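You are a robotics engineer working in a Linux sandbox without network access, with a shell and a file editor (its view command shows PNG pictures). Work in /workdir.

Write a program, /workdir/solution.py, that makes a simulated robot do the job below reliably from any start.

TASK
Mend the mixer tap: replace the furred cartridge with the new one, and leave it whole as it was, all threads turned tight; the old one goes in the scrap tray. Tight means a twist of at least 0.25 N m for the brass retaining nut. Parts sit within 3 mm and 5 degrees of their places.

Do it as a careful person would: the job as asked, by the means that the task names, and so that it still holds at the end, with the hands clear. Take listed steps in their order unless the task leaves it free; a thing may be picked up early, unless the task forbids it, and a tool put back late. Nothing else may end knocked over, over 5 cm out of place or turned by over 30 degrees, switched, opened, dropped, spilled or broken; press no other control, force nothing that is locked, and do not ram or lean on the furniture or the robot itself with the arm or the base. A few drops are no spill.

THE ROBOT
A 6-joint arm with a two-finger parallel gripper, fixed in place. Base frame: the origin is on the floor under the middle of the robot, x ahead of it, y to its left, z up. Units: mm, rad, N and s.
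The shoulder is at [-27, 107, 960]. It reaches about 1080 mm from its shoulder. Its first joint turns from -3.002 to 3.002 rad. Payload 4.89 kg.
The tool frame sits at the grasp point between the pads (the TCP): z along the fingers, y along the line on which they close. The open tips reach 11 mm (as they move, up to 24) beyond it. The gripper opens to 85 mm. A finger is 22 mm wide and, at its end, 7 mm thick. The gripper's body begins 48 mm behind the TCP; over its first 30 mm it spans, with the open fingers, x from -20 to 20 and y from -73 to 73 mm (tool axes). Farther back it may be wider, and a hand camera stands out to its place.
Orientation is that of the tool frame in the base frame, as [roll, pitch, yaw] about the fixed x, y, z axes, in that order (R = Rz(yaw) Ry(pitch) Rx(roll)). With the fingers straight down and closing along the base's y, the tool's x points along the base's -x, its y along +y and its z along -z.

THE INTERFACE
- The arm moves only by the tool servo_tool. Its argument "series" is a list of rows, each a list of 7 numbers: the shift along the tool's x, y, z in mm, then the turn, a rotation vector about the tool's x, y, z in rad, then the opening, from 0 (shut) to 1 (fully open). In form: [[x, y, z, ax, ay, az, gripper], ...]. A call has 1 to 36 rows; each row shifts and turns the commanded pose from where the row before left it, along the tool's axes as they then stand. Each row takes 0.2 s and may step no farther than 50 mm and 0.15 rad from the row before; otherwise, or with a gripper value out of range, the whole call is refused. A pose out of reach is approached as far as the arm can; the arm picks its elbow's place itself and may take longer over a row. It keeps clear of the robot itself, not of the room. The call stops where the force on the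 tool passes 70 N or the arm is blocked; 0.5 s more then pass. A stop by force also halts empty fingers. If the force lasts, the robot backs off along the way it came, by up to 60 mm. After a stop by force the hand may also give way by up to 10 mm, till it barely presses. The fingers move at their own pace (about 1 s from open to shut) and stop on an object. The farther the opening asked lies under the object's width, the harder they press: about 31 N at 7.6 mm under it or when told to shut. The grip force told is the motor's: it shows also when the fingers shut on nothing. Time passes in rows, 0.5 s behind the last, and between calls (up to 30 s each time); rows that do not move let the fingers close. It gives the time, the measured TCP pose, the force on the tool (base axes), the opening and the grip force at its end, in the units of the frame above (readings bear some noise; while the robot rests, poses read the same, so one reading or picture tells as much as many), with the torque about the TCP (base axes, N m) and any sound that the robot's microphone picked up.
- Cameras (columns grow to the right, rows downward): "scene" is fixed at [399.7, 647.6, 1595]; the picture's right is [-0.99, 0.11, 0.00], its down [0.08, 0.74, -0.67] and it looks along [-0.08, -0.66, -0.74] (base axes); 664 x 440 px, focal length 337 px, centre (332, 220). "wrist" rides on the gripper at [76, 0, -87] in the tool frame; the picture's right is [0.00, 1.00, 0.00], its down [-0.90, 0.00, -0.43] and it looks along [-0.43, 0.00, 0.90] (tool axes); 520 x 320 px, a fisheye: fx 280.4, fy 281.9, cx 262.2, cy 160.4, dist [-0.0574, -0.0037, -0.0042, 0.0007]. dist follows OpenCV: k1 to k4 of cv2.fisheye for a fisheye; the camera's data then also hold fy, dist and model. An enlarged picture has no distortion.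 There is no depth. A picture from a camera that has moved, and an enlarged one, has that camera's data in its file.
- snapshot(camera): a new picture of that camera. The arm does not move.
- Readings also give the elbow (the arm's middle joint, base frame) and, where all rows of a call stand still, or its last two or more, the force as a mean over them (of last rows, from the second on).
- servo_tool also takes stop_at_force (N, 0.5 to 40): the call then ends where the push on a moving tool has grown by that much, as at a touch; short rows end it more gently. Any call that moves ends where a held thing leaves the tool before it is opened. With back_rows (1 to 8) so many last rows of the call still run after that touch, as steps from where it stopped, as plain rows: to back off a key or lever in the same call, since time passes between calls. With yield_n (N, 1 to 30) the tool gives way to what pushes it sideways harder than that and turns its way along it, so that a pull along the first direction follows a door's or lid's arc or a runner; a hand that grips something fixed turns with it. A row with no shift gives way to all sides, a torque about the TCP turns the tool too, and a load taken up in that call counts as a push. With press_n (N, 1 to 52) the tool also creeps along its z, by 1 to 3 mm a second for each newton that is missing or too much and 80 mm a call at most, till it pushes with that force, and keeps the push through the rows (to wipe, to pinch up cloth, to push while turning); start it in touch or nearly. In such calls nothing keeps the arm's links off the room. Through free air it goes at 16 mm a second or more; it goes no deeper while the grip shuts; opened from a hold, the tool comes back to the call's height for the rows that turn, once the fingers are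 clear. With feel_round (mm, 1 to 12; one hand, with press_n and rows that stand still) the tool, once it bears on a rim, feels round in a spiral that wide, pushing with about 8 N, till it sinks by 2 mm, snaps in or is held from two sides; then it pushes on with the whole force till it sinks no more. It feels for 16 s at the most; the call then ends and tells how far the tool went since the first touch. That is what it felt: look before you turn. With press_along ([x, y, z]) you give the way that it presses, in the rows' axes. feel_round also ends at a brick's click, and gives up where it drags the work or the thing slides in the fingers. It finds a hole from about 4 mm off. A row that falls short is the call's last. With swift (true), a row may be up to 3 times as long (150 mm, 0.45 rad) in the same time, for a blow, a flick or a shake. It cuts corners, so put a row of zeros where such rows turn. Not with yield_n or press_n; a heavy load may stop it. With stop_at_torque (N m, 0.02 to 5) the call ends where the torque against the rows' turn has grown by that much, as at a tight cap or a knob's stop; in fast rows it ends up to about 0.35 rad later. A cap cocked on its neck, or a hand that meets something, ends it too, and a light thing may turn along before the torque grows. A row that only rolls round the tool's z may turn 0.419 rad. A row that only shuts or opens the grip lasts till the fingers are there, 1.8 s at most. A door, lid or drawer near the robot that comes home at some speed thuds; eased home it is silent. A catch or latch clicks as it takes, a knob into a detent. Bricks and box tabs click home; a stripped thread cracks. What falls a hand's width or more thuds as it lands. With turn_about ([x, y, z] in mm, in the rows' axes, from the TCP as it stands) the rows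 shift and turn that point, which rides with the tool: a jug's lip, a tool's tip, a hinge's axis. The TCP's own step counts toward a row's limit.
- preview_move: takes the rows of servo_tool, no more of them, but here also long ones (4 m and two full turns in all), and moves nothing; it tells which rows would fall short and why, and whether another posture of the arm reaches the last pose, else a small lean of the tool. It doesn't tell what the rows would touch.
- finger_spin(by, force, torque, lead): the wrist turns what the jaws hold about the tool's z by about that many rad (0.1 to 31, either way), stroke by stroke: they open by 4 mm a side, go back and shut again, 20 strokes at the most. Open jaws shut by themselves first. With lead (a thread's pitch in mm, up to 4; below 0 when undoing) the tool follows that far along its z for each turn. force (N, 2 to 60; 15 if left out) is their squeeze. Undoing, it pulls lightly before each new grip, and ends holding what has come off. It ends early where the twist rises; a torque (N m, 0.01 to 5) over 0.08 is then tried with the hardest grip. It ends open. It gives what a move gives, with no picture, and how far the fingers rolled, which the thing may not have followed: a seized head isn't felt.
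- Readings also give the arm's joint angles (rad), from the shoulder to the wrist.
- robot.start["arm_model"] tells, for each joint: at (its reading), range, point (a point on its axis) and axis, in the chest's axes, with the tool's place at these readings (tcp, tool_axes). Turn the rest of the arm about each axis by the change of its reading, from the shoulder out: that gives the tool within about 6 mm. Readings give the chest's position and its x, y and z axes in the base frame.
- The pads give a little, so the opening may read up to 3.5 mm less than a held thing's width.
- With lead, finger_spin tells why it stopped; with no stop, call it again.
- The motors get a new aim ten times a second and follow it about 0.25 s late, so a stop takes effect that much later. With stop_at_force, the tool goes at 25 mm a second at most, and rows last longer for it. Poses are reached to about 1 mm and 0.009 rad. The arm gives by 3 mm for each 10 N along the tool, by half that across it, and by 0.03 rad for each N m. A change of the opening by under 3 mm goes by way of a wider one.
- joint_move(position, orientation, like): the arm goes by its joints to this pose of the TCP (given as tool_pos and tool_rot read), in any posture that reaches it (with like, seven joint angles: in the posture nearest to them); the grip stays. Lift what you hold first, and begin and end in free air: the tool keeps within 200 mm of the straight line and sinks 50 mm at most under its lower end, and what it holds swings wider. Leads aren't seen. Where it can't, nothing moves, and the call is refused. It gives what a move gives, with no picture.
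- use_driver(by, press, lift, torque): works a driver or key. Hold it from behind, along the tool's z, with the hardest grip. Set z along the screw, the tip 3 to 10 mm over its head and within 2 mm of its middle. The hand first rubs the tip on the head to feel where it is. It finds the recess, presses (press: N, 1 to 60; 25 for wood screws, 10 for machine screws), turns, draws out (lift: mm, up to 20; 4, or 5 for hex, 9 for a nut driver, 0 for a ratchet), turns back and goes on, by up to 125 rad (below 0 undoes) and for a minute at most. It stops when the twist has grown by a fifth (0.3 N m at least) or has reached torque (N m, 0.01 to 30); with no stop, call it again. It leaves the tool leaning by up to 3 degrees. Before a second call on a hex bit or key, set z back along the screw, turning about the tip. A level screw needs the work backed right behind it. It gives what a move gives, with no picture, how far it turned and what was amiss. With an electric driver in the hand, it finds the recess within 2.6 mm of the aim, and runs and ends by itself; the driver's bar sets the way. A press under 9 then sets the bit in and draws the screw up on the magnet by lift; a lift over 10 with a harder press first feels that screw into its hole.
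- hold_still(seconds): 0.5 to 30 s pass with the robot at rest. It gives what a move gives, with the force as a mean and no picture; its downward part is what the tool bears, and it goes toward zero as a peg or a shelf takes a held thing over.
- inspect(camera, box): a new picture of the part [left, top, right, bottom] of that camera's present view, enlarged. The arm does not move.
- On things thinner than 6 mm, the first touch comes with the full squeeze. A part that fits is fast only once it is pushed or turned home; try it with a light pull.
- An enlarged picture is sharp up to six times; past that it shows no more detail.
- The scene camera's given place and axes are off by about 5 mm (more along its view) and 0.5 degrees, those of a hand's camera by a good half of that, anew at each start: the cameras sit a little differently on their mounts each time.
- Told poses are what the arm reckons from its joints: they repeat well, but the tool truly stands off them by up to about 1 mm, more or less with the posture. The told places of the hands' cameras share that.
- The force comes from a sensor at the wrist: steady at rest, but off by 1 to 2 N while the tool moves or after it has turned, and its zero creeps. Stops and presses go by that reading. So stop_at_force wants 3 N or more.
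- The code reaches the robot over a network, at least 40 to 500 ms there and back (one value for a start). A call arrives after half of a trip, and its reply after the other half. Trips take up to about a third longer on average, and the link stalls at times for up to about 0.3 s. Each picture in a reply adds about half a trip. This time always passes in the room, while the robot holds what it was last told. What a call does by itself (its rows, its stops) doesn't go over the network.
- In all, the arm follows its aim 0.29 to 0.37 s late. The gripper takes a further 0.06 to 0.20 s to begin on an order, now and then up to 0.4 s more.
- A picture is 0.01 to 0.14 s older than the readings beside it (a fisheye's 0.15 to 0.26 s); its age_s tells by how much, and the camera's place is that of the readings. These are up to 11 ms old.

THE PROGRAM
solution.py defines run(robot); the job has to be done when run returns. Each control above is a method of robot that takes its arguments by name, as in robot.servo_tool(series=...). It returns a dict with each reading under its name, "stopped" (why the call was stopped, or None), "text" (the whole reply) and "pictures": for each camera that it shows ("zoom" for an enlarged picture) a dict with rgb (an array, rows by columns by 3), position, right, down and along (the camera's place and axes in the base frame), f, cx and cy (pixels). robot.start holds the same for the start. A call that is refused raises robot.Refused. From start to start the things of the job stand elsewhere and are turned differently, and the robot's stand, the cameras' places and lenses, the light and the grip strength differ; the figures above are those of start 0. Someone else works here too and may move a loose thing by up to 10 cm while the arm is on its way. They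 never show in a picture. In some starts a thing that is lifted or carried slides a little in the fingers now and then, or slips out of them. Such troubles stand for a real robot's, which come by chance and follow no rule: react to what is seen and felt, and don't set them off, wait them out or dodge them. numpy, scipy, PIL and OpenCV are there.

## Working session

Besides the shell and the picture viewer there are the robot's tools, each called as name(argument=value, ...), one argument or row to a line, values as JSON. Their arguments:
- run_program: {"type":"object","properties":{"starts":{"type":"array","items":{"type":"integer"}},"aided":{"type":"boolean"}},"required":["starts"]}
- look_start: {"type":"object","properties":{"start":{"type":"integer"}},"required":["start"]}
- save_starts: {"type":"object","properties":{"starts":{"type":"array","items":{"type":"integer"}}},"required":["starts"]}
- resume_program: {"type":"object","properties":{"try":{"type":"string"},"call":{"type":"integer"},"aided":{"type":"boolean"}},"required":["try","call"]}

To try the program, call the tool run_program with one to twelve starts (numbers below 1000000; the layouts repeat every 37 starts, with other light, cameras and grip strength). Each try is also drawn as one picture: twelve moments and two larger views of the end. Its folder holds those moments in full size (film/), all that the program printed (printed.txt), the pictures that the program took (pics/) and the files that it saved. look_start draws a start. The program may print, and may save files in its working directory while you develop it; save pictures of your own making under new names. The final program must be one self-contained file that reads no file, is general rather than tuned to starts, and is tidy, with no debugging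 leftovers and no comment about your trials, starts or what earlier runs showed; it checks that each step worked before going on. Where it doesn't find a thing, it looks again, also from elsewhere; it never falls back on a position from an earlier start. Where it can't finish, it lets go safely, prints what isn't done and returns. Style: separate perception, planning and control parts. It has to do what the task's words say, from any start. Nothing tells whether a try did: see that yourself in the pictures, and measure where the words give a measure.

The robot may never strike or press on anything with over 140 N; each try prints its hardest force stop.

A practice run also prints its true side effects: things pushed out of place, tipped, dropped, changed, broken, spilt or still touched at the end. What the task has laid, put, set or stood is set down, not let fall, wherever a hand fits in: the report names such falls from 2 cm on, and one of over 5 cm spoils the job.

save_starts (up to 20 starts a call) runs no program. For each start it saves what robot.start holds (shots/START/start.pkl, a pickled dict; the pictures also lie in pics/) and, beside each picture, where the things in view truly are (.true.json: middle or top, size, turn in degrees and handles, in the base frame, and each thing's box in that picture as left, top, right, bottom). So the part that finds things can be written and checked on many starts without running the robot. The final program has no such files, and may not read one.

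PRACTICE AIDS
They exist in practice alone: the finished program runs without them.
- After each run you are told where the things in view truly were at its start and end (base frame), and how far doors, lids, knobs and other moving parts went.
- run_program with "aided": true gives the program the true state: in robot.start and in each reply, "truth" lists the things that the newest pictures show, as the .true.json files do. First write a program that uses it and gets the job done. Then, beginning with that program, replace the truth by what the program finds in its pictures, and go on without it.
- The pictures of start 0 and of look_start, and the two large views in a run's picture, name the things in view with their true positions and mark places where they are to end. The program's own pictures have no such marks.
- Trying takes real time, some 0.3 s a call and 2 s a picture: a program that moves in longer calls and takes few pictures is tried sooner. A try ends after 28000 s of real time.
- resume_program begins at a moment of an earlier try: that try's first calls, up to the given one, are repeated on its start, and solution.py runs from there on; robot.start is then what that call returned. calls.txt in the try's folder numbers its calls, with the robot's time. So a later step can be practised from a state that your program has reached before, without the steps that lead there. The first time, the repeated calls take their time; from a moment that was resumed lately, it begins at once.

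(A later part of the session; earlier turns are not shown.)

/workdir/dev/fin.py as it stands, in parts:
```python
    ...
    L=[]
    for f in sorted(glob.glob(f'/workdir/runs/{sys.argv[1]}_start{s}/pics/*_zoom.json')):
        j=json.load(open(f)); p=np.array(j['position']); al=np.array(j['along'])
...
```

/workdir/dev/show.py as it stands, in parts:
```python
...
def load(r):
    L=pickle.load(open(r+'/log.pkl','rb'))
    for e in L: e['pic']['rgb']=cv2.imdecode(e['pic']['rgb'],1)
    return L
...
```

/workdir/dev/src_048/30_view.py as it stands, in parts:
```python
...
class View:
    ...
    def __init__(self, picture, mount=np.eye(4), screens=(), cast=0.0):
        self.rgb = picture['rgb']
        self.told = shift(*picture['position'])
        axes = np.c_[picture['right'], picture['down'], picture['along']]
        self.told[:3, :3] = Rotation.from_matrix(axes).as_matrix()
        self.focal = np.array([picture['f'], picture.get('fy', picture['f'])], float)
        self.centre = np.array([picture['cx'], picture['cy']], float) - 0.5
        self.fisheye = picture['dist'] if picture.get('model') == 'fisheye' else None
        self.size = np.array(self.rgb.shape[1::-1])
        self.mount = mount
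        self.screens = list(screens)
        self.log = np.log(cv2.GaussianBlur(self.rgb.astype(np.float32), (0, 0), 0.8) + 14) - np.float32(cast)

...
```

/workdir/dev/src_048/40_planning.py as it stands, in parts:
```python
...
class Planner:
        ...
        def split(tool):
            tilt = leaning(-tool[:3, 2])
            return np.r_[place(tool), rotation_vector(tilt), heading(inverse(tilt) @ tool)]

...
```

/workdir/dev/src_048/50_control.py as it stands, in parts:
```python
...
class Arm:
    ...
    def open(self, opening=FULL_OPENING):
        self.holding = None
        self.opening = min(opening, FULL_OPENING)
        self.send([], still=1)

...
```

run_program(
  starts=[646005,591926,686514,787849,396401,581768,581275,601294,318677,454070,415958,853252],
  aided=false,
)

```text
start 646005: the program ran to its end; ended at 701 s after 344 calls; force stops 0; side effects: none; picture: runs/048_start646005/film.png
truly, at the start (base frame, mm): new cartridge middle [602.0, -436.0, 789.0], turned -115.0 degrees; chrome dome cover middle [781.0, -392.0, 888.0], turned -135.0 degrees; tap lever middle [763.0, -374.0, 923.0], turned -135.0 degrees; scrap tray top [693.0, -508.0, 753.0], turned -46.0 degrees
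truly, at the end (base frame, mm): chrome dome cover middle [784.0, -393.0, 888.0], turned -135.0 degrees; tap lever middle [766.0, -375.0, 923.0], turned -135.0 degrees; furred cartridge middle [694.0, -508.0, 793.0], turned -135.0 degrees; scrap tray top [694.0, -508.0, 753.0], turned -46.0 degrees; scrap tray middle [694.0, -508.0, 764.0], turned -46.0 degrees; mixer tap body middle [768.0, -377.0, 812.0], turned -135.0 degrees; tap repair work board middle [765.0, -375.0, 744.0], turned -135.0 degrees; mixer tap leaflet middle [947.0, -548.0, 873.0], turned -128.0 degrees
Done: find the tap.
Done: measure the workplace.
Done: stand the new cartridge ready.
Done: take off the lever.
Done: take off the limiter ring.
Done: take off the dome.
Done: take off the retaining nut.
Done: put the furred cartridge in the scrap tray.
Done: fit the new cartridge.
The nut was tightened to 0.40 N m.
Done: fit the retaining nut.
Done: fit the dome.
Done: fit the limiter ring.
Done: fit the lever.
Done: see that the furred cartridge is still in the tray.

start 591926: the program ran to its end; ended at 934 s after 425 calls; force stops 0; side effects: none; picture: runs/048_start591926/film.png
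truly, at the start (base frame, mm): new cartridge middle [763.0, 234.0, 789.0], turned 28.0 degrees; chrome dome cover middle [830.0, 375.0, 888.0], turned -90.0 degrees; tap lever middle [804.0, 375.0, 923.0], turned -90.0 degrees; scrap tray top [845.0, 180.0, 753.0], turned -90.0 degrees
truly, at the end (base frame, mm): chrome dome cover middle [833.0, 375.0, 888.0], turned -81.0 degrees; tap lever middle [807.0, 376.0, 923.0], turned -92.0 degrees; furred cartridge middle [845.0, 179.0, 793.0], turned -100.0 degrees; scrap tray top [846.0, 180.0, 753.0], turned -90.0 degrees; scrap tray middle [846.0, 180.0, 764.0], turned -90.0 degrees; mixer tap body middle [809.0, 375.0, 812.0], turned -90.0 degrees; tap repair work board middle [806.0, 375.0, 744.0], turned -90.0 degrees; mixer tap leaflet middle [1060.0, 417.0, 873.0], turned -93.0 degrees
Done: find the tap.
Done: measure the workplace.
Done: stand the new cartridge ready.
Done: take off the lever.
Done: take off the limiter ring.
Done: take off the dome.
Done: take off the retaining nut.
Done: put the furred cartridge in the scrap tray.
Done: fit the new cartridge.
The nut was tightened to 0.48 N m.
Done: fit the retaining nut.
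Done: fit the dome.
Done: fit the limiter ring.
Setback (fit the lever): the part has slipped from the fingers.
Done: fit the lever.
Done: see that the furred cartridge is still in the tray.

start 686514: the program ran to its end; ended at 802 s after 411 calls; force stops 0; side effects: none; picture: runs/048_start686514/film.png
truly, at the start (base frame, mm): new cartridge middle [651.0, 213.0, 757.0], turned 95.0 degrees; chrome dome cover middle [830.0, 375.0, 888.0], turned -90.0 degrees; tap lever middle [804.0, 375.0, 923.0], turned -90.0 degrees; scrap tray top [845.0, 180.0, 753.0], turned -90.0 degrees
truly, at the end (base frame, mm): chrome dome cover middle [829.0, 374.0, 888.0], turned 85.0 degrees; tap lever middle [803.0, 375.0, 923.0], turned -91.0 degrees; furred cartridge middle [845.0, 179.0, 793.0], turned -89.0 degrees; scrap tray top [845.0, 180.0, 753.0], turned -90.0 degrees; scrap tray middle [845.0, 180.0, 764.0], turned -90.0 degrees; mixer tap body middle [805.0, 374.0, 812.0], turned -90.0 degrees; tap repair work board middle [805.0, 375.0, 744.0], turned -90.0 degrees; mixer tap leaflet middle [1124.0, 390.0, 873.0], turned -99.0 degrees
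Done: find the tap.
Done: measure the workplace.
Done: stand the new cartridge ready.
Done: take off the lever.
Done: take off the limiter ring.
Done: take off the dome.
Done: take off the retaining nut.
Done: put the furred cartridge in the scrap tray.
Done: fit the new cartridge.
The nut was tightened to 0.47 N m.
Done: fit the retaining nut.
Setback (fit the dome): the dome is no longer where it was seen.
Done: fit the dome.
Done: fit the limiter ring.
Done: fit the lever.
Done: see that the furred cartridge is still in the tray.

start 787849: the program ran to its end; ended at 640 s after 350 calls; force stops 0; side effects: none; picture: runs/048_start787849/film.png
truly, at the start (base frame, mm): new cartridge middle [588.0, -324.0, 789.0], turned 163.0 degrees; chrome dome cover middle [746.0, -286.0, 888.0], turned -135.0 degrees; tap lever middle [728.0, -268.0, 923.0], turned -135.0 degrees; scrap tray top [619.0, -435.0, 753.0], turned -135.0 degrees; mixer tap body middle [729.0, -269.0, 812.0], turned -135.0 degrees
truly, at the end (base frame, mm): chrome dome cover middle [746.0, -286.0, 888.0], turned -135.0 degrees; tap lever middle [728.0, -268.0, 923.0], turned -135.0 degrees; furred cartridge middle [619.0, -436.0, 793.0], turned -136.0 degrees; scrap tray top [619.0, -435.0, 753.0], turned -135.0 degrees; scrap tray middle [619.0, -435.0, 764.0], turned -135.0 degrees; mixer tap body middle [729.0, -270.0, 812.0], turned -135.0 degrees; tap repair work board middle [728.0, -269.0, 744.0], turned -135.0 degrees; mixer tap leaflet middle [942.0, -391.0, 873.0], turned -139.0 degrees
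Done: find the tap.
Done: measure the workplace.
Done: stand the new cartridge ready.
Done: take off the lever.
Done: take off the limiter ring.
Done: take off the dome.
Done: take off the retaining nut.
Done: put the furred cartridge in the scrap tray.
Done: fit the new cartridge.
The nut was tightened to 0.46 N m.
Done: fit the retaining nut.
Done: fit the dome.
Done: fit the limiter ring.
Done: fit the lever.
Done: see that the furred cartridge is still in the tray.

start 396401: the program ran to its end; ended at 708 s after 405 calls; force stops 0; side effects: none; picture: runs/048_start396401/film.png
truly, at the start (base frame, mm): new cartridge middle [519.0, -261.0, 780.0], turned -13.0 degrees; chrome dome cover middle [781.0, -251.0, 888.0], turned -135.0 degrees; tap lever middle [763.0, -233.0, 923.0], turned -135.0 degrees; scrap tray top [654.0, -399.0, 753.0], turned -135.0 degrees
truly, at the end (base frame, mm): chrome dome cover middle [782.0, -250.0, 888.0], turned -136.0 degrees; tap lever middle [763.0, -232.0, 923.0], turned -134.0 degrees; furred cartridge middle [655.0, -399.0, 793.0], turned -135.0 degrees; scrap tray top [654.0, -399.0, 753.0], turned -135.0 degrees; scrap tray middle [654.0, -399.0, 764.0], turned -135.0 degrees; mixer tap body middle [765.0, -233.0, 812.0], turned -135.0 degrees; tap repair work board middle [764.0, -233.0, 744.0], turned -135.0 degrees; mixer tap leaflet middle [1021.0, -354.0, 873.0], turned -126.0 degrees
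Done: find the tap.
Done: measure the workplace.
Done: stand the new cartridge ready.
Done: take off the lever.
Done: take off the limiter ring.
Done: take off the dome.
Done: take off the retaining nut.
Done: put the furred cartridge in the scrap tray.
Done: fit the new cartridge.
Setback (fit the retaining nut): the retaining nut is no longer where it was seen.
The nut was tightened to 0.47 N m.
Done: fit the retaining nut.
Done: fit the dome.
Done: fit the limiter ring.
Done: fit the lever.
Done: see that the furred cartridge is still in the tray.

start 581768: the program ran to its end; ended at 650 s after 348 calls; force stops 0; side effects: none; picture: runs/048_start581768/film.png
truly, at the start (base frame, mm): new cartridge middle [707.0, -325.0, 789.0], turned -62.0 degrees; chrome dome cover middle [781.0, -251.0, 888.0], turned -135.0 degrees; tap lever middle [763.0, -233.0, 923.0], turned -135.0 degrees; scrap tray top [654.0, -399.0, 753.0], turned -135.0 degrees
truly, at the end (base frame, mm): chrome dome cover middle [783.0, -252.0, 888.0], turned -135.0 degrees; tap lever middle [764.0, -233.0, 923.0], turned -135.0 degrees; furred cartridge middle [655.0, -399.0, 793.0], turned -136.0 degrees; scrap tray top [655.0, -400.0, 753.0], turned -135.0 degrees; scrap tray middle [655.0, -400.0, 764.0], turned -135.0 degrees; mixer tap body middle [766.0, -235.0, 812.0], turned -135.0 degrees; mixer tap leaflet middle [928.0, -429.0, 873.0], turned -127.0 degrees; tap repair work board middle [764.0, -233.0, 744.0], turned -135.0 degrees
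Done: find the tap.
Done: measure the workplace.
Done: stand the new cartridge ready.
Done: take off the lever.
Done: take off the limiter ring.
Done: take off the dome.
Done: take off the retaining nut.
Done: put the furred cartridge in the scrap tray.
Done: fit the new cartridge.
The nut was tightened to 0.40 N m.
Done: fit the retaining nut.
Done: fit the dome.
Done: fit the limiter ring.
Done: fit the lever.
Done: see that the furred cartridge is still in the tray.

start 581275: the program ran to its end; ended at 929 s after 422 calls; force stops 0; side effects: none; picture: runs/048_start581275/film.png
truly, at the start (base frame, mm): new cartridge middle [638.0, 215.0, 758.0], turned -95.0 degrees; chrome dome cover middle [830.0, 375.0, 888.0], turned -90.0 degrees; tap lever middle [804.0, 375.0, 923.0], turned -90.0 degrees; scrap tray top [794.0, 168.0, 753.0], turned -101.0 degrees
truly, at the end (base frame, mm): chrome dome cover middle [832.0, 376.0, 888.0], turned -91.0 degrees; tap lever middle [806.0, 376.0, 923.0], turned -90.0 degrees; furred cartridge middle [795.0, 168.0, 793.0], turned -91.0 degrees; scrap tray top [795.0, 168.0, 753.0], turned -101.0 degrees; scrap tray middle [795.0, 168.0, 764.0], turned -101.0 degrees; mixer tap body middle [808.0, 376.0, 812.0], turned -90.0 degrees; tap repair work board middle [806.0, 375.0, 744.0], turned -90.0 degrees; mixer tap leaflet middle [1095.0, 375.0, 873.0], turned -86.0 degrees
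Done: find the tap.
Done: measure the workplace.
Done: stand the new cartridge ready.
Done: take off the lever.
Done: take off the limiter ring.
Done: take off the dome.
Done: take off the retaining nut.
Setback (put the furred cartridge in the scrap tray): the part has slipped from the fingers.
Done: put the furred cartridge in the scrap tray.
Done: fit the new cartridge.
The nut was tightened to 0.52 N m.
Done: fit the retaining nut.
Done: fit the dome.
Done: fit the limiter ring.
Setback (fit the lever): the part has slipped from the fingers.
Done: fit the lever.
Done: see that the furred cartridge is still in the tray.

start 601294: the program ran to its end; ended at 671 s after 358 calls; force stops 0; side effects: none; picture: runs/048_start601294/film.png
truly, at the start (base frame, mm): new cartridge middle [670.0, -367.0, 789.0], turned -31.0 degrees; chrome dome cover middle [817.0, -357.0, 888.0], turned -135.0 degrees; tap lever middle [799.0, -339.0, 923.0], turned -135.0 degrees; scrap tray top [630.0, -466.0, 753.0], turned -144.0 degrees
truly, at the end (base frame, mm): chrome dome cover middle [818.0, -357.0, 888.0], turned -132.0 degrees; tap lever middle [800.0, -339.0, 923.0], turned -135.0 degrees; furred cartridge middle [630.0, -466.0, 793.0], turned -136.0 degrees; scrap tray top [631.0, -466.0, 753.0], turned -144.0 degrees; scrap tray middle [631.0, -466.0, 764.0], turned -144.0 degrees; mixer tap body middle [801.0, -340.0, 812.0], turned -135.0 degrees; tap repair work board middle [800.0, -339.0, 744.0], turned -135.0 degrees; mixer tap leaflet middle [961.0, -592.0, 873.0], turned -134.0 degrees
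Done: find the tap.
Done: measure the workplace.
Done: stand the new cartridge ready.
Done: take off the lever.
Done: take off the limiter ring.
Done: take off the dome.
Done: take off the retaining nut.
Done: put the furred cartridge in the scrap tray.
Done: fit the new cartridge.
The nut was tightened to 0.43 N m.
Done: fit the retaining nut.
Done: fit the dome.
Done: fit the limiter ring.
Setback (fit the lever): the part has slipped from the fingers.
Done: fit the lever.
Done: see that the furred cartridge is still in the tray.

start 318677: the program ran to its end; ended at 723 s after 344 calls; force stops 0; side effects: none; picture: runs/048_start318677/film.png
truly, at the start (base frame, mm): new cartridge middle [735.0, 219.0, 789.0], turned 106.0 degrees; chrome dome cover middle [830.0, 375.0, 888.0], turned -90.0 degrees; tap lever middle [804.0, 375.0, 923.0], turned -90.0 degrees; scrap tray top [845.0, 180.0, 753.0], turned -90.0 degrees
truly, at the end (base frame, mm): chrome dome cover middle [830.0, 375.0, 888.0], turned -90.0 degrees; tap lever middle [804.0, 375.0, 923.0], turned -90.0 degrees; furred cartridge middle [845.0, 180.0, 793.0], turned -90.0 degrees; scrap tray top [845.0, 180.0, 753.0], turned -90.0 degrees; scrap tray middle [845.0, 180.0, 764.0], turned -90.0 degrees; mixer tap body middle [806.0, 375.0, 812.0], turned -90.0 degrees; tap repair work board middle [805.0, 375.0, 744.0], turned -90.0 degrees; mixer tap leaflet middle [1104.0, 347.0, 873.0], turned -98.0 degrees
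Done: find the tap.
Done: measure the workplace.
Done: stand the new cartridge ready.
Done: take off the lever.
Done: take off the limiter ring.
Done: take off the dome.
Done: take off the retaining nut.
Done: put the furred cartridge in the scrap tray.
Done: fit the new cartridge.
The nut was tightened to 0.55 N m.
Done: fit the retaining nut.
Done: fit the dome.
Done: fit the limiter ring.
Done: fit the lever.
Done: see that the furred cartridge is still in the tray.

start 454070: the program ran to its end; ended at 733 s after 356 calls; force stops 0; side effects: none; picture: runs/048_start454070/film.png
truly, at the start (base frame, mm): new cartridge middle [605.0, 84.0, 780.0], turned -91.0 degrees; chrome dome cover middle [780.0, 225.0, 888.0], turned -90.0 degrees; tap lever middle [754.0, 225.0, 923.0], turned -90.0 degrees; scrap tray top [754.0, 21.0, 753.0], turned 15.0 degrees; mixer tap body middle [756.0, 225.0, 812.0], turned -90.0 degrees
truly, at the end (base frame, mm): chrome dome cover middle [781.0, 225.0, 888.0], turned -90.0 degrees; tap lever middle [756.0, 225.0, 923.0], turned -91.0 degrees; furred cartridge middle [755.0, 20.0, 793.0], turned -90.0 degrees; scrap tray top [754.0, 21.0, 753.0], turned 15.0 degrees; scrap tray middle [754.0, 21.0, 764.0], turned 15.0 degrees; mixer tap body middle [758.0, 225.0, 812.0], turned -90.0 degrees; tap repair work board middle [756.0, 225.0, 744.0], turned -90.0 degrees; mixer tap leaflet middle [1033.0, 289.0, 873.0], turned -73.0 degrees
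Done: find the tap.
Done: measure the workplace.
Done: stand the new cartridge ready.
Done: take off the lever.
Done: take off the limiter ring.
Done: take off the dome.
Done: take off the retaining nut.
Done: put the furred cartridge in the scrap tray.
Done: fit the new cartridge.
The nut was tightened to 0.58 N m.
Done: fit the retaining nut.
Done: fit the dome.
Done: fit the limiter ring.
Done: fit the lever.
Done: see that the furred cartridge is still in the tray.

start 415958: the program ran to its end; ended at 714 s after 364 calls; force stops 0; side effects: none; picture: runs/048_start415958/film.png
truly, at the start (base frame, mm): new cartridge middle [562.0, -284.0, 758.0], turned 50.0 degrees; chrome dome cover middle [817.0, -286.0, 888.0], turned -135.0 degrees; tap lever middle [799.0, -268.0, 923.0], turned -135.0 degrees; scrap tray top [690.0, -435.0, 753.0], turned -135.0 degrees
truly, at the end (base frame, mm): chrome dome cover middle [815.0, -286.0, 888.0], turned -135.0 degrees; tap lever middle [797.0, -268.0, 923.0], turned -136.0 degrees; furred cartridge middle [688.0, -436.0, 793.0], turned -136.0 degrees; scrap tray top [689.0, -435.0, 753.0], turned -135.0 degrees; scrap tray middle [689.0, -435.0, 764.0], turned -135.0 degrees; mixer tap leaflet middle [914.0, -497.0, 873.0], turned -130.0 degrees; mixer tap body middle [798.0, -269.0, 812.0], turned -135.0 degrees; tap repair work board middle [799.0, -268.0, 744.0], turned -135.0 degrees
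Done: find the tap.
Done: measure the workplace.
Done: stand the new cartridge ready.
Done: take off the lever.
Done: take off the limiter ring.
Done: take off the dome.
Done: take off the retaining nut.
Done: put the furred cartridge in the scrap tray.
Done: fit the new cartridge.
The nut was tightened to 0.46 N m.
Done: fit the retaining nut.
Done: fit the dome.
Done: fit the limiter ring.
Done: fit the lever.
Done: see that the furred cartridge is still in the tray.

start 853252: the program ran to its end; ended at 648 s after 355 calls; force stops 0; side effects: none; picture: runs/048_start853252/film.png
truly, at the start (base frame, mm): new cartridge middle [543.0, -435.0, 789.0], turned -11.0 degrees; chrome dome cover middle [746.0, -357.0, 888.0], turned -135.0 degrees; tap lever middle [728.0, -339.0, 923.0], turned -135.0 degrees; scrap tray top [649.0, -483.0, 753.0], turned 143.0 degrees; mixer tap body middle [729.0, -340.0, 812.0], turned -135.0 degrees
truly, at the end (base frame, mm): chrome dome cover middle [748.0, -359.0, 888.0], turned -141.0 degrees; tap lever middle [730.0, -341.0, 923.0], turned -135.0 degrees; furred cartridge middle [649.0, -484.0, 793.0], turned -134.0 degrees; scrap tray top [650.0, -484.0, 753.0], turned 143.0 degrees; scrap tray middle [650.0, -484.0, 764.0], turned 143.0 degrees; mixer tap body middle [731.0, -342.0, 812.0], turned -135.0 degrees; tap repair work board middle [729.0, -340.0, 744.0], turned -135.0 degrees; mixer tap leaflet middle [884.0, -608.0, 873.0], turned -123.0 degrees
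Done: find the tap.
Done: measure the workplace.
Done: stand the new cartridge ready.
Done: take off the lever.
Done: take off the limiter ring.
Done: take off the dome.
Done: take off the retaining nut.
Done: put the furred cartridge in the scrap tray.
Done: fit the new cartridge.
The nut was tightened to 0.50 N m.
Done: fit the retaining nut.
Done: fit the dome.
Done: fit the limiter ring.
Done: fit the lever.
Done: see that the furred cartridge is still in the tray.
```

```bash
cd /workdir/dev; cat > fin2.py <<'E'
# fin2.py RUN : the last look at the cartridge, nut, ring and lever on the tap, for each start
import sys,glob,json,numpy as np,cv2
rows=[]; S=130
for d in sorted(glob.glob(f'/workdir/runs/{sys.argv[1]}_start*')):
    J=[(f,json.load(open(f))) for f in sorted(glob.glob(d+'/pics/*_zoom.json'))]
    hit=lambda j:np.array(j['position'][:2])+np.array(j['along'][:2])/np.linalg.norm(j['along'][:2])*76
    J=[(f,j) for f,j in J if abs(j['position'][2]-1071)<4]; c=hit(J[-1][1]); L=[]
    for f,j in J:
        if np.linalg.norm(hit(j)-c)>9: continue
        im=cv2.imread(f[:-4]+'png'); e=np.r_[c,900]-j['position']; z=e@j['along']
        u,v=j['cx']+j['f']*(e@j['right'])/z,j['cy']+j['f']*(e@j['down'])/z; k=S/(2*36*j['f']/z)
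        o=cv2.warpAffine(cv2.GaussianBlur(im,(0,0),0.7),np.array([[k,0,S/2-k*u],[0,k,S/2-k*v]]),(S,S))
        b,g,r=np.moveaxis(np.log(o[20:60,35:95]+14.),2,0)
        cv2.putText(o,f"{d.split('start')[1]}:{f.split('/')[-1][:3]}",(2,11),0,0.38,(0,255,255),1)
        L.append((o,(b-r>.18).mean(),((g-b>.52)&(r-g<.5)).mean(),(r-g>.6).mean()))
    last=lambda n:[l for l in L if l[n]>0.7*max(x[n] for x in L)][-1][0]
    rows.append(np.hstack([last(1),last(2),last(3),L[-1][0]]))
while len(rows)%3: rows.append(rows[0]*0)
cv2.imwrite('o.png',np.vstack([np.hstack(rows[i:i+3]) for i in range(0,len(rows),3)]))
E
python fin2.py 048
```

```text
(no output)
```

View /workdir/dev/o.png

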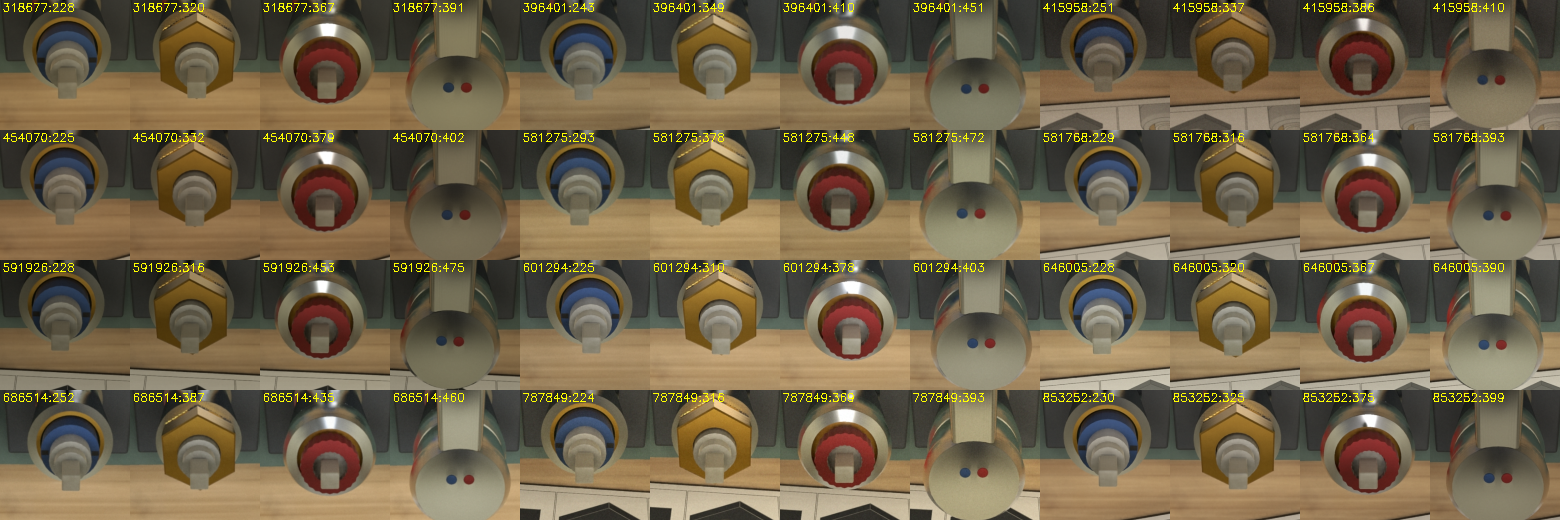

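run_program(
  starts=[865402,235055,387488,444457,130409,277711,266139,229428,906651,116610,119265,405642],
  aided=false,
)

```text
start 865402: the program ran to its end; ended at 777 s after 355 calls; force stops 0; side effects: none; picture: runs/049_start865402/film.png
truly, at the start (base frame, mm): new cartridge middle [578.0, -365.0, 789.0], turned -17.0 degrees; chrome dome cover middle [781.0, -321.0, 888.0], turned -135.0 degrees; tap lever middle [763.0, -303.0, 923.0], turned -135.0 degrees; scrap tray top [654.0, -470.0, 753.0], turned -135.0 degrees
truly, at the end (base frame, mm): chrome dome cover middle [783.0, -324.0, 888.0], turned -136.0 degrees; tap lever middle [765.0, -306.0, 923.0], turned -135.0 degrees; furred cartridge middle [655.0, -472.0, 793.0], turned -135.0 degrees; scrap tray top [655.0, -471.0, 753.0], turned -135.0 degrees; scrap tray middle [655.0, -471.0, 764.0], turned -135.0 degrees; mixer tap body middle [767.0, -307.0, 812.0], turned -135.0 degrees; tap repair work board middle [765.0, -305.0, 744.0], turned -135.0 degrees; mixer tap leaflet middle [947.0, -568.0, 873.0], turned -140.0 degrees
Done: find the tap.
Done: measure the workplace.
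Done: stand the new cartridge ready.
Done: take off the lever.
Done: take off the limiter ring.
Done: take off the dome.
Done: take off the retaining nut.
Done: put the furred cartridge in the scrap tray.
Done: fit the new cartridge.
The nut was tightened to 0.60 N m.
Done: fit the retaining nut.
Done: fit the dome.
Done: fit the limiter ring.
Done: fit the lever.
Done: see that the furred cartridge is still in the tray.

start 235055: the program ran to its end; ended at 747 s after 342 calls; force stops 0; side effects: none; picture: runs/049_start235055/film.png
truly, at the start (base frame, mm): new cartridge middle [695.0, -329.0, 789.0], turned 120.0 degrees; chrome dome cover middle [852.0, -321.0, 888.0], turned -135.0 degrees; tap lever middle [834.0, -303.0, 923.0], turned -135.0 degrees; scrap tray top [764.0, -440.0, 753.0], turned 115.0 degrees
truly, at the end (base frame, mm): chrome dome cover middle [853.0, -323.0, 888.0], turned -135.0 degrees; tap lever middle [835.0, -305.0, 923.0], turned -135.0 degrees; furred cartridge middle [764.0, -440.0, 793.0], turned -135.0 degrees; scrap tray top [764.0, -440.0, 753.0], turned 115.0 degrees; scrap tray middle [764.0, -440.0, 764.0], turned 115.0 degrees; mixer tap body middle [837.0, -306.0, 812.0], turned -135.0 degrees; tap repair work board middle [835.0, -304.0, 744.0], turned -135.0 degrees; mixer tap leaflet middle [1047.0, -528.0, 873.0], turned -136.0 degrees; parcel work board middle [891.0, -360.0, 602.0], turned -135.0 degrees
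Done: find the tap.
Done: measure the workplace.
Done: stand the new cartridge ready.
Done: take off the lever.
Done: take off the limiter ring.
Done: take off the dome.
Done: take off the retaining nut.
Done: put the furred cartridge in the scrap tray.
Done: fit the new cartridge.
The nut was tightened to 0.61 N m.
Done: fit the retaining nut.
Done: fit the dome.
Done: fit the limiter ring.
Done: fit the lever.
Done: see that the furred cartridge is still in the tray.

start 387488: the program ran to its end; ended at 715 s after 336 calls; force stops 0; side effects: none; picture: runs/049_start387488/film.png
truly, at the start (base frame, mm): new cartridge middle [525.0, -357.0, 780.0], turned -36.0 degrees; chrome dome cover middle [746.0, -357.0, 888.0], turned -135.0 degrees; tap lever middle [728.0, -339.0, 923.0], turned -135.0 degrees; scrap tray top [619.0, -505.0, 753.0], turned -135.0 degrees
truly, at the end (base frame, mm): chrome dome cover middle [747.0, -357.0, 888.0], turned -135.0 degrees; tap lever middle [729.0, -338.0, 923.0], turned -137.0 degrees; furred cartridge middle [619.0, -506.0, 793.0], turned -134.0 degrees; scrap tray top [619.0, -505.0, 753.0], turned -135.0 degrees; scrap tray middle [619.0, -505.0, 764.0], turned -135.0 degrees; mixer tap body middle [730.0, -340.0, 812.0], turned -135.0 degrees; tap repair work board middle [729.0, -339.0, 744.0], turned -135.0 degrees; mixer tap leaflet middle [896.0, -562.0, 873.0], turned -124.0 degrees
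Done: find the tap.
Done: measure the workplace.
Done: stand the new cartridge ready.
Done: take off the lever.
Done: take off the limiter ring.
Done: take off the dome.
Done: take off the retaining nut.
Done: put the furred cartridge in the scrap tray.
Done: fit the new cartridge.
The nut was tightened to 0.48 N m.
Done: fit the retaining nut.
Done: fit the dome.
Done: fit the limiter ring.
Done: fit the lever.
Done: see that the furred cartridge is still in the tray.

start 444457: the program ran to its end; ended at 734 s after 381 calls; force stops 0; side effects: none; picture: runs/049_start444457/film.png
truly, at the start (base frame, mm): new cartridge middle [824.0, 294.0, 758.0], turned 73.0 degrees; chrome dome cover middle [680.0, 325.0, 888.0], turned -90.0 degrees; tap lever middle [654.0, 325.0, 923.0], turned -90.0 degrees; scrap tray top [705.0, 181.0, 753.0], turned -101.0 degrees
truly, at the end (base frame, mm): chrome dome cover middle [684.0, 325.0, 888.0], turned -90.0 degrees; tap lever middle [658.0, 325.0, 923.0], turned -89.0 degrees; furred cartridge middle [707.0, 181.0, 793.0], turned -95.0 degrees; scrap tray top [706.0, 181.0, 753.0], turned -101.0 degrees; scrap tray middle [706.0, 181.0, 764.0], turned -101.0 degrees; mixer tap body middle [660.0, 325.0, 812.0], turned -90.0 degrees; tap repair work board middle [656.0, 325.0, 744.0], turned -90.0 degrees; mixer tap leaflet middle [939.0, 422.0, 873.0], turned -82.0 degrees
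Done: find the tap.
Done: measure the workplace.
Done: stand the new cartridge ready.
Done: take off the lever.
Done: take off the limiter ring.
Done: take off the dome.
Done: take off the retaining nut.
Done: put the furred cartridge in the scrap tray.
Done: fit the new cartridge.
The nut was tightened to 0.42 N m.
Done: fit the retaining nut.
Done: fit the dome.
Done: fit the limiter ring.
Done: fit the lever.
Done: see that the furred cartridge is still in the tray.

start 130409: the program ran to its end; ended at 663 s after 346 calls; force stops 0; side effects: none; picture: runs/049_start130409/film.png
truly, at the start (base frame, mm): new cartridge middle [639.0, 91.0, 780.0], turned -145.0 degrees; chrome dome cover middle [830.0, 175.0, 888.0], turned -90.0 degrees; tap lever middle [804.0, 175.0, 923.0], turned -90.0 degrees; scrap tray top [732.0, -30.0, 753.0], turned 86.0 degrees
truly, at the end (base frame, mm): chrome dome cover middle [830.0, 174.0, 888.0], turned -91.0 degrees; tap lever middle [804.0, 174.0, 923.0], turned -89.0 degrees; furred cartridge middle [733.0, -30.0, 793.0], turned -90.0 degrees; scrap tray top [732.0, -30.0, 753.0], turned 86.0 degrees; scrap tray middle [732.0, -30.0, 764.0], turned 86.0 degrees; mixer tap body middle [806.0, 174.0, 812.0], turned -90.0 degrees; tap repair work board middle [805.0, 175.0, 744.0], turned -90.0 degrees; mixer tap leaflet middle [1063.0, 81.0, 873.0], turned -95.0 degrees
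Done: find the tap.
Done: measure the workplace.
Done: stand the new cartridge ready.
Done: take off the lever.
Done: take off the limiter ring.
Done: take off the dome.
Done: take off the retaining nut.
Done: put the furred cartridge in the scrap tray.
Done: fit the new cartridge.
The nut was tightened to 0.51 N m.
Done: fit the retaining nut.
Done: fit the dome.
Done: fit the limiter ring.
Done: fit the lever.
Done: see that the furred cartridge is still in the tray.

start 277711: the program ran to its end; ended at 736 s after 358 calls; force stops 0; side effects: none; picture: runs/049_start277711/film.png
truly, at the start (base frame, mm): new cartridge middle [710.0, -313.0, 780.0], turned 120.0 degrees; chrome dome cover middle [817.0, -427.0, 888.0], turned -135.0 degrees; tap lever middle [799.0, -409.0, 923.0], turned -135.0 degrees; scrap tray top [712.0, -525.0, 753.0], turned -78.0 degrees
truly, at the end (base frame, mm): chrome dome cover middle [816.0, -428.0, 888.0], turned -135.0 degrees; tap lever middle [798.0, -410.0, 923.0], turned -135.0 degrees; furred cartridge middle [711.0, -525.0, 793.0], turned -135.0 degrees; scrap tray top [712.0, -525.0, 753.0], turned -78.0 degrees; scrap tray middle [712.0, -525.0, 764.0], turned -78.0 degrees; mixer tap body middle [800.0, -411.0, 812.0], turned -135.0 degrees; tap repair work board middle [799.0, -410.0, 744.0], turned -135.0 degrees; mixer tap leaflet middle [1008.0, -620.0, 873.0], turned -149.0 degrees
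Done: find the tap.
Done: measure the workplace.
Done: stand the new cartridge ready.
Done: take off the lever.
Done: take off the limiter ring.
Done: take off the dome.
Done: take off the retaining nut.
Done: put the furred cartridge in the scrap tray.
Done: fit the new cartridge.
The nut was tightened to 0.47 N m.
Done: fit the retaining nut.
Done: fit the dome.
Done: fit the limiter ring.
Done: fit the lever.
Done: see that the furred cartridge is still in the tray.

start 266139: the program ran to its end; ended at 714 s after 340 calls; force stops 0; side effects: none; picture: runs/049_start266139/film.png
truly, at the start (base frame, mm): new cartridge middle [509.0, -352.0, 780.0], turned 18.0 degrees; chrome dome cover middle [781.0, -321.0, 888.0], turned -135.0 degrees; tap lever middle [763.0, -303.0, 923.0], turned -135.0 degrees; scrap tray top [641.0, -368.0, 753.0], turned 135.0 degrees; mixer tap body middle [765.0, -305.0, 812.0], turned -135.0 degrees
truly, at the end (base frame, mm): chrome dome cover middle [782.0, -322.0, 888.0], turned -142.0 degrees; tap lever middle [764.0, -304.0, 923.0], turned -134.0 degrees; furred cartridge middle [638.0, -365.0, 793.0], turned -135.0 degrees; scrap tray top [642.0, -368.0, 753.0], turned 135.0 degrees; scrap tray middle [642.0, -368.0, 764.0], turned 135.0 degrees; mixer tap body middle [766.0, -306.0, 812.0], turned -135.0 degrees; tap repair work board middle [764.0, -304.0, 744.0], turned -135.0 degrees; mixer tap leaflet middle [919.0, -629.0, 873.0], turned -124.0 degrees
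Done: find the tap.
Done: measure the workplace.
Done: stand the new cartridge ready.
Done: take off the lever.
Done: take off the limiter ring.
Done: take off the dome.
Done: take off the retaining nut.
Done: put the furred cartridge in the scrap tray.
Done: fit the new cartridge.
The nut was tightened to 0.42 N m.
Done: fit the retaining nut.
Done: fit the dome.
Done: fit the limiter ring.
Done: fit the lever.
Done: see that the furred cartridge is still in the tray.

start 229428: the program ran to its end; ended at 701 s after 374 calls; force stops 0; side effects: none; picture: runs/049_start229428/film.png
truly, at the start (base frame, mm): new cartridge middle [861.0, 275.0, 789.0], turned 132.0 degrees; chrome dome cover middle [830.0, 375.0, 888.0], turned -90.0 degrees; tap lever middle [804.0, 375.0, 923.0], turned -90.0 degrees; scrap tray top [707.0, 194.0, 753.0], turned 113.0 degrees
truly, at the end (base frame, mm): chrome dome cover middle [828.0, 376.0, 888.0], turned -89.0 degrees; tap lever middle [803.0, 376.0, 923.0], turned -89.0 degrees; furred cartridge middle [722.0, 188.0, 793.0], turned -71.0 degrees; scrap tray top [706.0, 194.0, 753.0], turned 113.0 degrees; scrap tray middle [706.0, 194.0, 764.0], turned 113.0 degrees; mixer tap body middle [805.0, 376.0, 812.0], turned -90.0 degrees; tap repair work board middle [804.0, 375.0, 744.0], turned -90.0 degrees; mixer tap leaflet middle [1100.0, 255.0, 873.0], turned -103.0 degrees
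Done: find the tap.
Done: measure the workplace.
Done: stand the new cartridge ready.
Done: take off the lever.
Done: take off the limiter ring.
Done: take off the dome.
Setback (take off the retaining nut): the part has slipped from the fingers.
Done: take off the retaining nut.
Done: put the furred cartridge in the scrap tray.
Done: fit the new cartridge.
The nut was tightened to 0.45 N m.
Done: fit the retaining nut.
Done: fit the dome.
Done: fit the limiter ring.
Done: fit the lever.
Done: see that the furred cartridge is still in the tray.

start 906651: the program ran to its end; ended at 680 s after 360 calls; force stops 0; side effects: none; picture: runs/049_start906651/film.png
truly, at the start (base frame, mm): new cartridge middle [711.0, -326.0, 789.0], turned -99.0 degrees; chrome dome cover middle [781.0, -251.0, 888.0], turned -135.0 degrees; tap lever middle [763.0, -233.0, 923.0], turned -135.0 degrees; scrap tray top [590.0, -360.0, 753.0], turned -133.0 degrees
truly, at the end (base frame, mm): chrome dome cover middle [782.0, -252.0, 888.0], turned -135.0 degrees; tap lever middle [764.0, -233.0, 923.0], turned -135.0 degrees; furred cartridge middle [591.0, -360.0, 793.0], turned -134.0 degrees; scrap tray top [591.0, -360.0, 753.0], turned -134.0 degrees; scrap tray middle [591.0, -360.0, 764.0], turned -134.0 degrees; mixer tap body middle [765.0, -235.0, 812.0], turned -135.0 degrees; tap repair work board middle [764.0, -234.0, 744.0], turned -135.0 degrees; mixer tap leaflet middle [993.0, -319.0, 873.0], turned -137.0 degrees
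Done: find the tap.
Done: measure the workplace.
Done: stand the new cartridge ready.
Done: take off the lever.
Done: take off the limiter ring.
Done: take off the dome.
Done: take off the retaining nut.
Done: put the furred cartridge in the scrap tray.
Done: fit the new cartridge.
The nut was tightened to 0.49 N m.
Done: fit the retaining nut.
Done: fit the dome.
Done: fit the limiter ring.
Done: fit the lever.
Done: see that the furred cartridge is still in the tray.

start 116610: the program ran to its end; ended at 698 s after 342 calls; force stops 0; side effects: none; picture: runs/049_start116610/film.png
truly, at the start (base frame, mm): new cartridge middle [526.0, -271.0, 780.0], turned 165.0 degrees; chrome dome cover middle [640.0, -392.0, 888.0], turned -135.0 degrees; tap lever middle [622.0, -374.0, 923.0], turned -135.0 degrees; scrap tray top [430.0, -485.0, 753.0], turned 141.0 degrees
truly, at the end (base frame, mm): chrome dome cover middle [642.0, -395.0, 888.0], turned -135.0 degrees; tap lever middle [623.0, -377.0, 923.0], turned -134.0 degrees; furred cartridge middle [430.0, -485.0, 793.0], turned -135.0 degrees; scrap tray top [431.0, -486.0, 753.0], turned 141.0 degrees; scrap tray middle [431.0, -486.0, 764.0], turned 141.0 degrees; mixer tap body middle [625.0, -378.0, 812.0], turned -135.0 degrees; tap repair work board middle [623.0, -375.0, 744.0], turned -135.0 degrees; mixer tap leaflet middle [738.0, -674.0, 873.0], turned -154.0 degrees
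Done: find the tap.
Done: measure the workplace.
Done: stand the new cartridge ready.
Done: take off the lever.
Done: take off the limiter ring.
Done: take off the dome.
Done: take off the retaining nut.
Done: put the furred cartridge in the scrap tray.
Done: fit the new cartridge.
The nut was tightened to 0.46 N m.
Done: fit the retaining nut.
Done: fit the dome.
Done: fit the limiter ring.
Done: fit the lever.
Done: see that the furred cartridge is still in the tray.

start 119265: the program ran to its end; ended at 760 s after 359 calls; force stops 0; side effects: none; picture: runs/049_start119265/film.png
truly, at the start (base frame, mm): new cartridge middle [600.0, -358.0, 789.0], turned 55.0 degrees; chrome dome cover middle [781.0, -321.0, 888.0], turned -135.0 degrees; tap lever middle [763.0, -303.0, 923.0], turned -135.0 degrees; scrap tray top [654.0, -470.0, 753.0], turned -135.0 degrees
truly, at the end (base frame, mm): chrome dome cover middle [781.0, -323.0, 888.0], turned -137.0 degrees; tap lever middle [763.0, -304.0, 923.0], turned -136.0 degrees; furred cartridge middle [653.0, -470.0, 793.0], turned -135.0 degrees; scrap tray top [654.0, -470.0, 753.0], turned -135.0 degrees; scrap tray middle [654.0, -470.0, 764.0], turned -135.0 degrees; mixer tap body middle [764.0, -306.0, 812.0], turned -135.0 degrees; mixer tap leaflet middle [913.0, -503.0, 873.0], turned -137.0 degrees; tap repair work board middle [764.0, -304.0, 744.0], turned -135.0 degrees
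Done: find the tap.
Done: measure the workplace.
Done: stand the new cartridge ready.
Done: take off the lever.
Done: take off the limiter ring.
Done: take off the dome.
Done: take off the retaining nut.
Done: put the furred cartridge in the scrap tray.
Done: fit the new cartridge.
The nut was tightened to 0.51 N m.
Done: fit the retaining nut.
Done: fit the dome.
Done: fit the limiter ring.
Done: fit the lever.
Done: see that the furred cartridge is still in the tray.

start 405642: the program ran to its end; ended at 822 s after 352 calls; force stops 0; side effects: none; picture: runs/049_start405642/film.png
truly, at the start (base frame, mm): new cartridge middle [613.0, -386.0, 789.0], turned -116.0 degrees; chrome dome cover middle [817.0, -357.0, 888.0], turned -135.0 degrees; tap lever middle [799.0, -339.0, 923.0], turned -135.0 degrees; scrap tray top [690.0, -505.0, 753.0], turned -135.0 degrees
truly, at the end (base frame, mm): chrome dome cover middle [818.0, -358.0, 888.0], turned -135.0 degrees; tap lever middle [799.0, -340.0, 923.0], turned -135.0 degrees; furred cartridge middle [689.0, -506.0, 793.0], turned -135.0 degrees; scrap tray top [690.0, -506.0, 753.0], turned -135.0 degrees; scrap tray middle [690.0, -506.0, 764.0], turned -135.0 degrees; mixer tap body middle [801.0, -341.0, 812.0], turned -135.0 degrees; tap repair work board middle [800.0, -340.0, 744.0], turned -135.0 degrees; mixer tap leaflet middle [988.0, -554.0, 873.0], turned -154.0 degrees
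Done: find the tap.
Done: measure the workplace.
Done: stand the new cartridge ready.
Done: take off the lever.
Done: take off the limiter ring.
Done: take off the dome.
Done: take off the retaining nut.
Done: put the furred cartridge in the scrap tray.
Done: fit the new cartridge.
The nut was tightened to 0.50 N m.
Done: fit the retaining nut.
Done: fit the dome.
Done: fit the limiter ring.
Done: fit the lever.
Done: see that the furred cartridge is still in the tray.
```

```bash
cd /workdir/dev; python fin2.py 049; cmp ../solution.py solution_048.py && cmp ../solution.py ../runs/049_start405642/solution.py && echo 'solution.py is the tested file'; grep -nE 'truth|pickle|[^.]open\(|_LOG|runs/' ../solution.py
```

```text
solution.py is the tested file
1563:    def open(self, opening=FULL_OPENING):
```

View /workdir/dev/o.png

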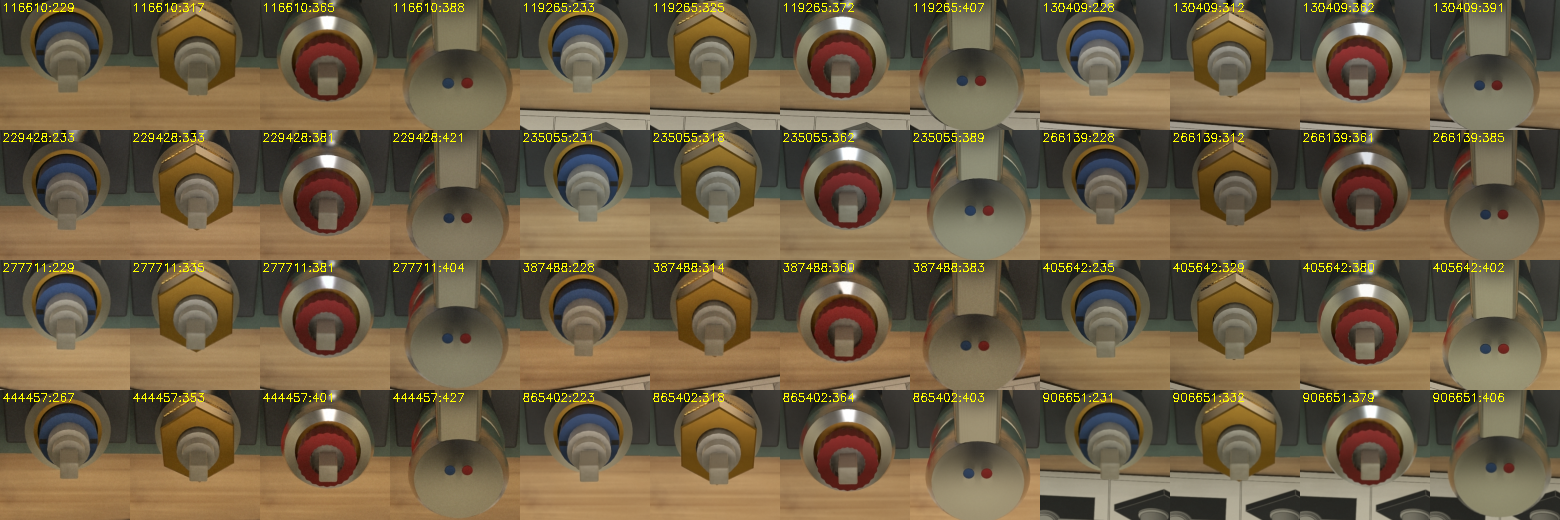

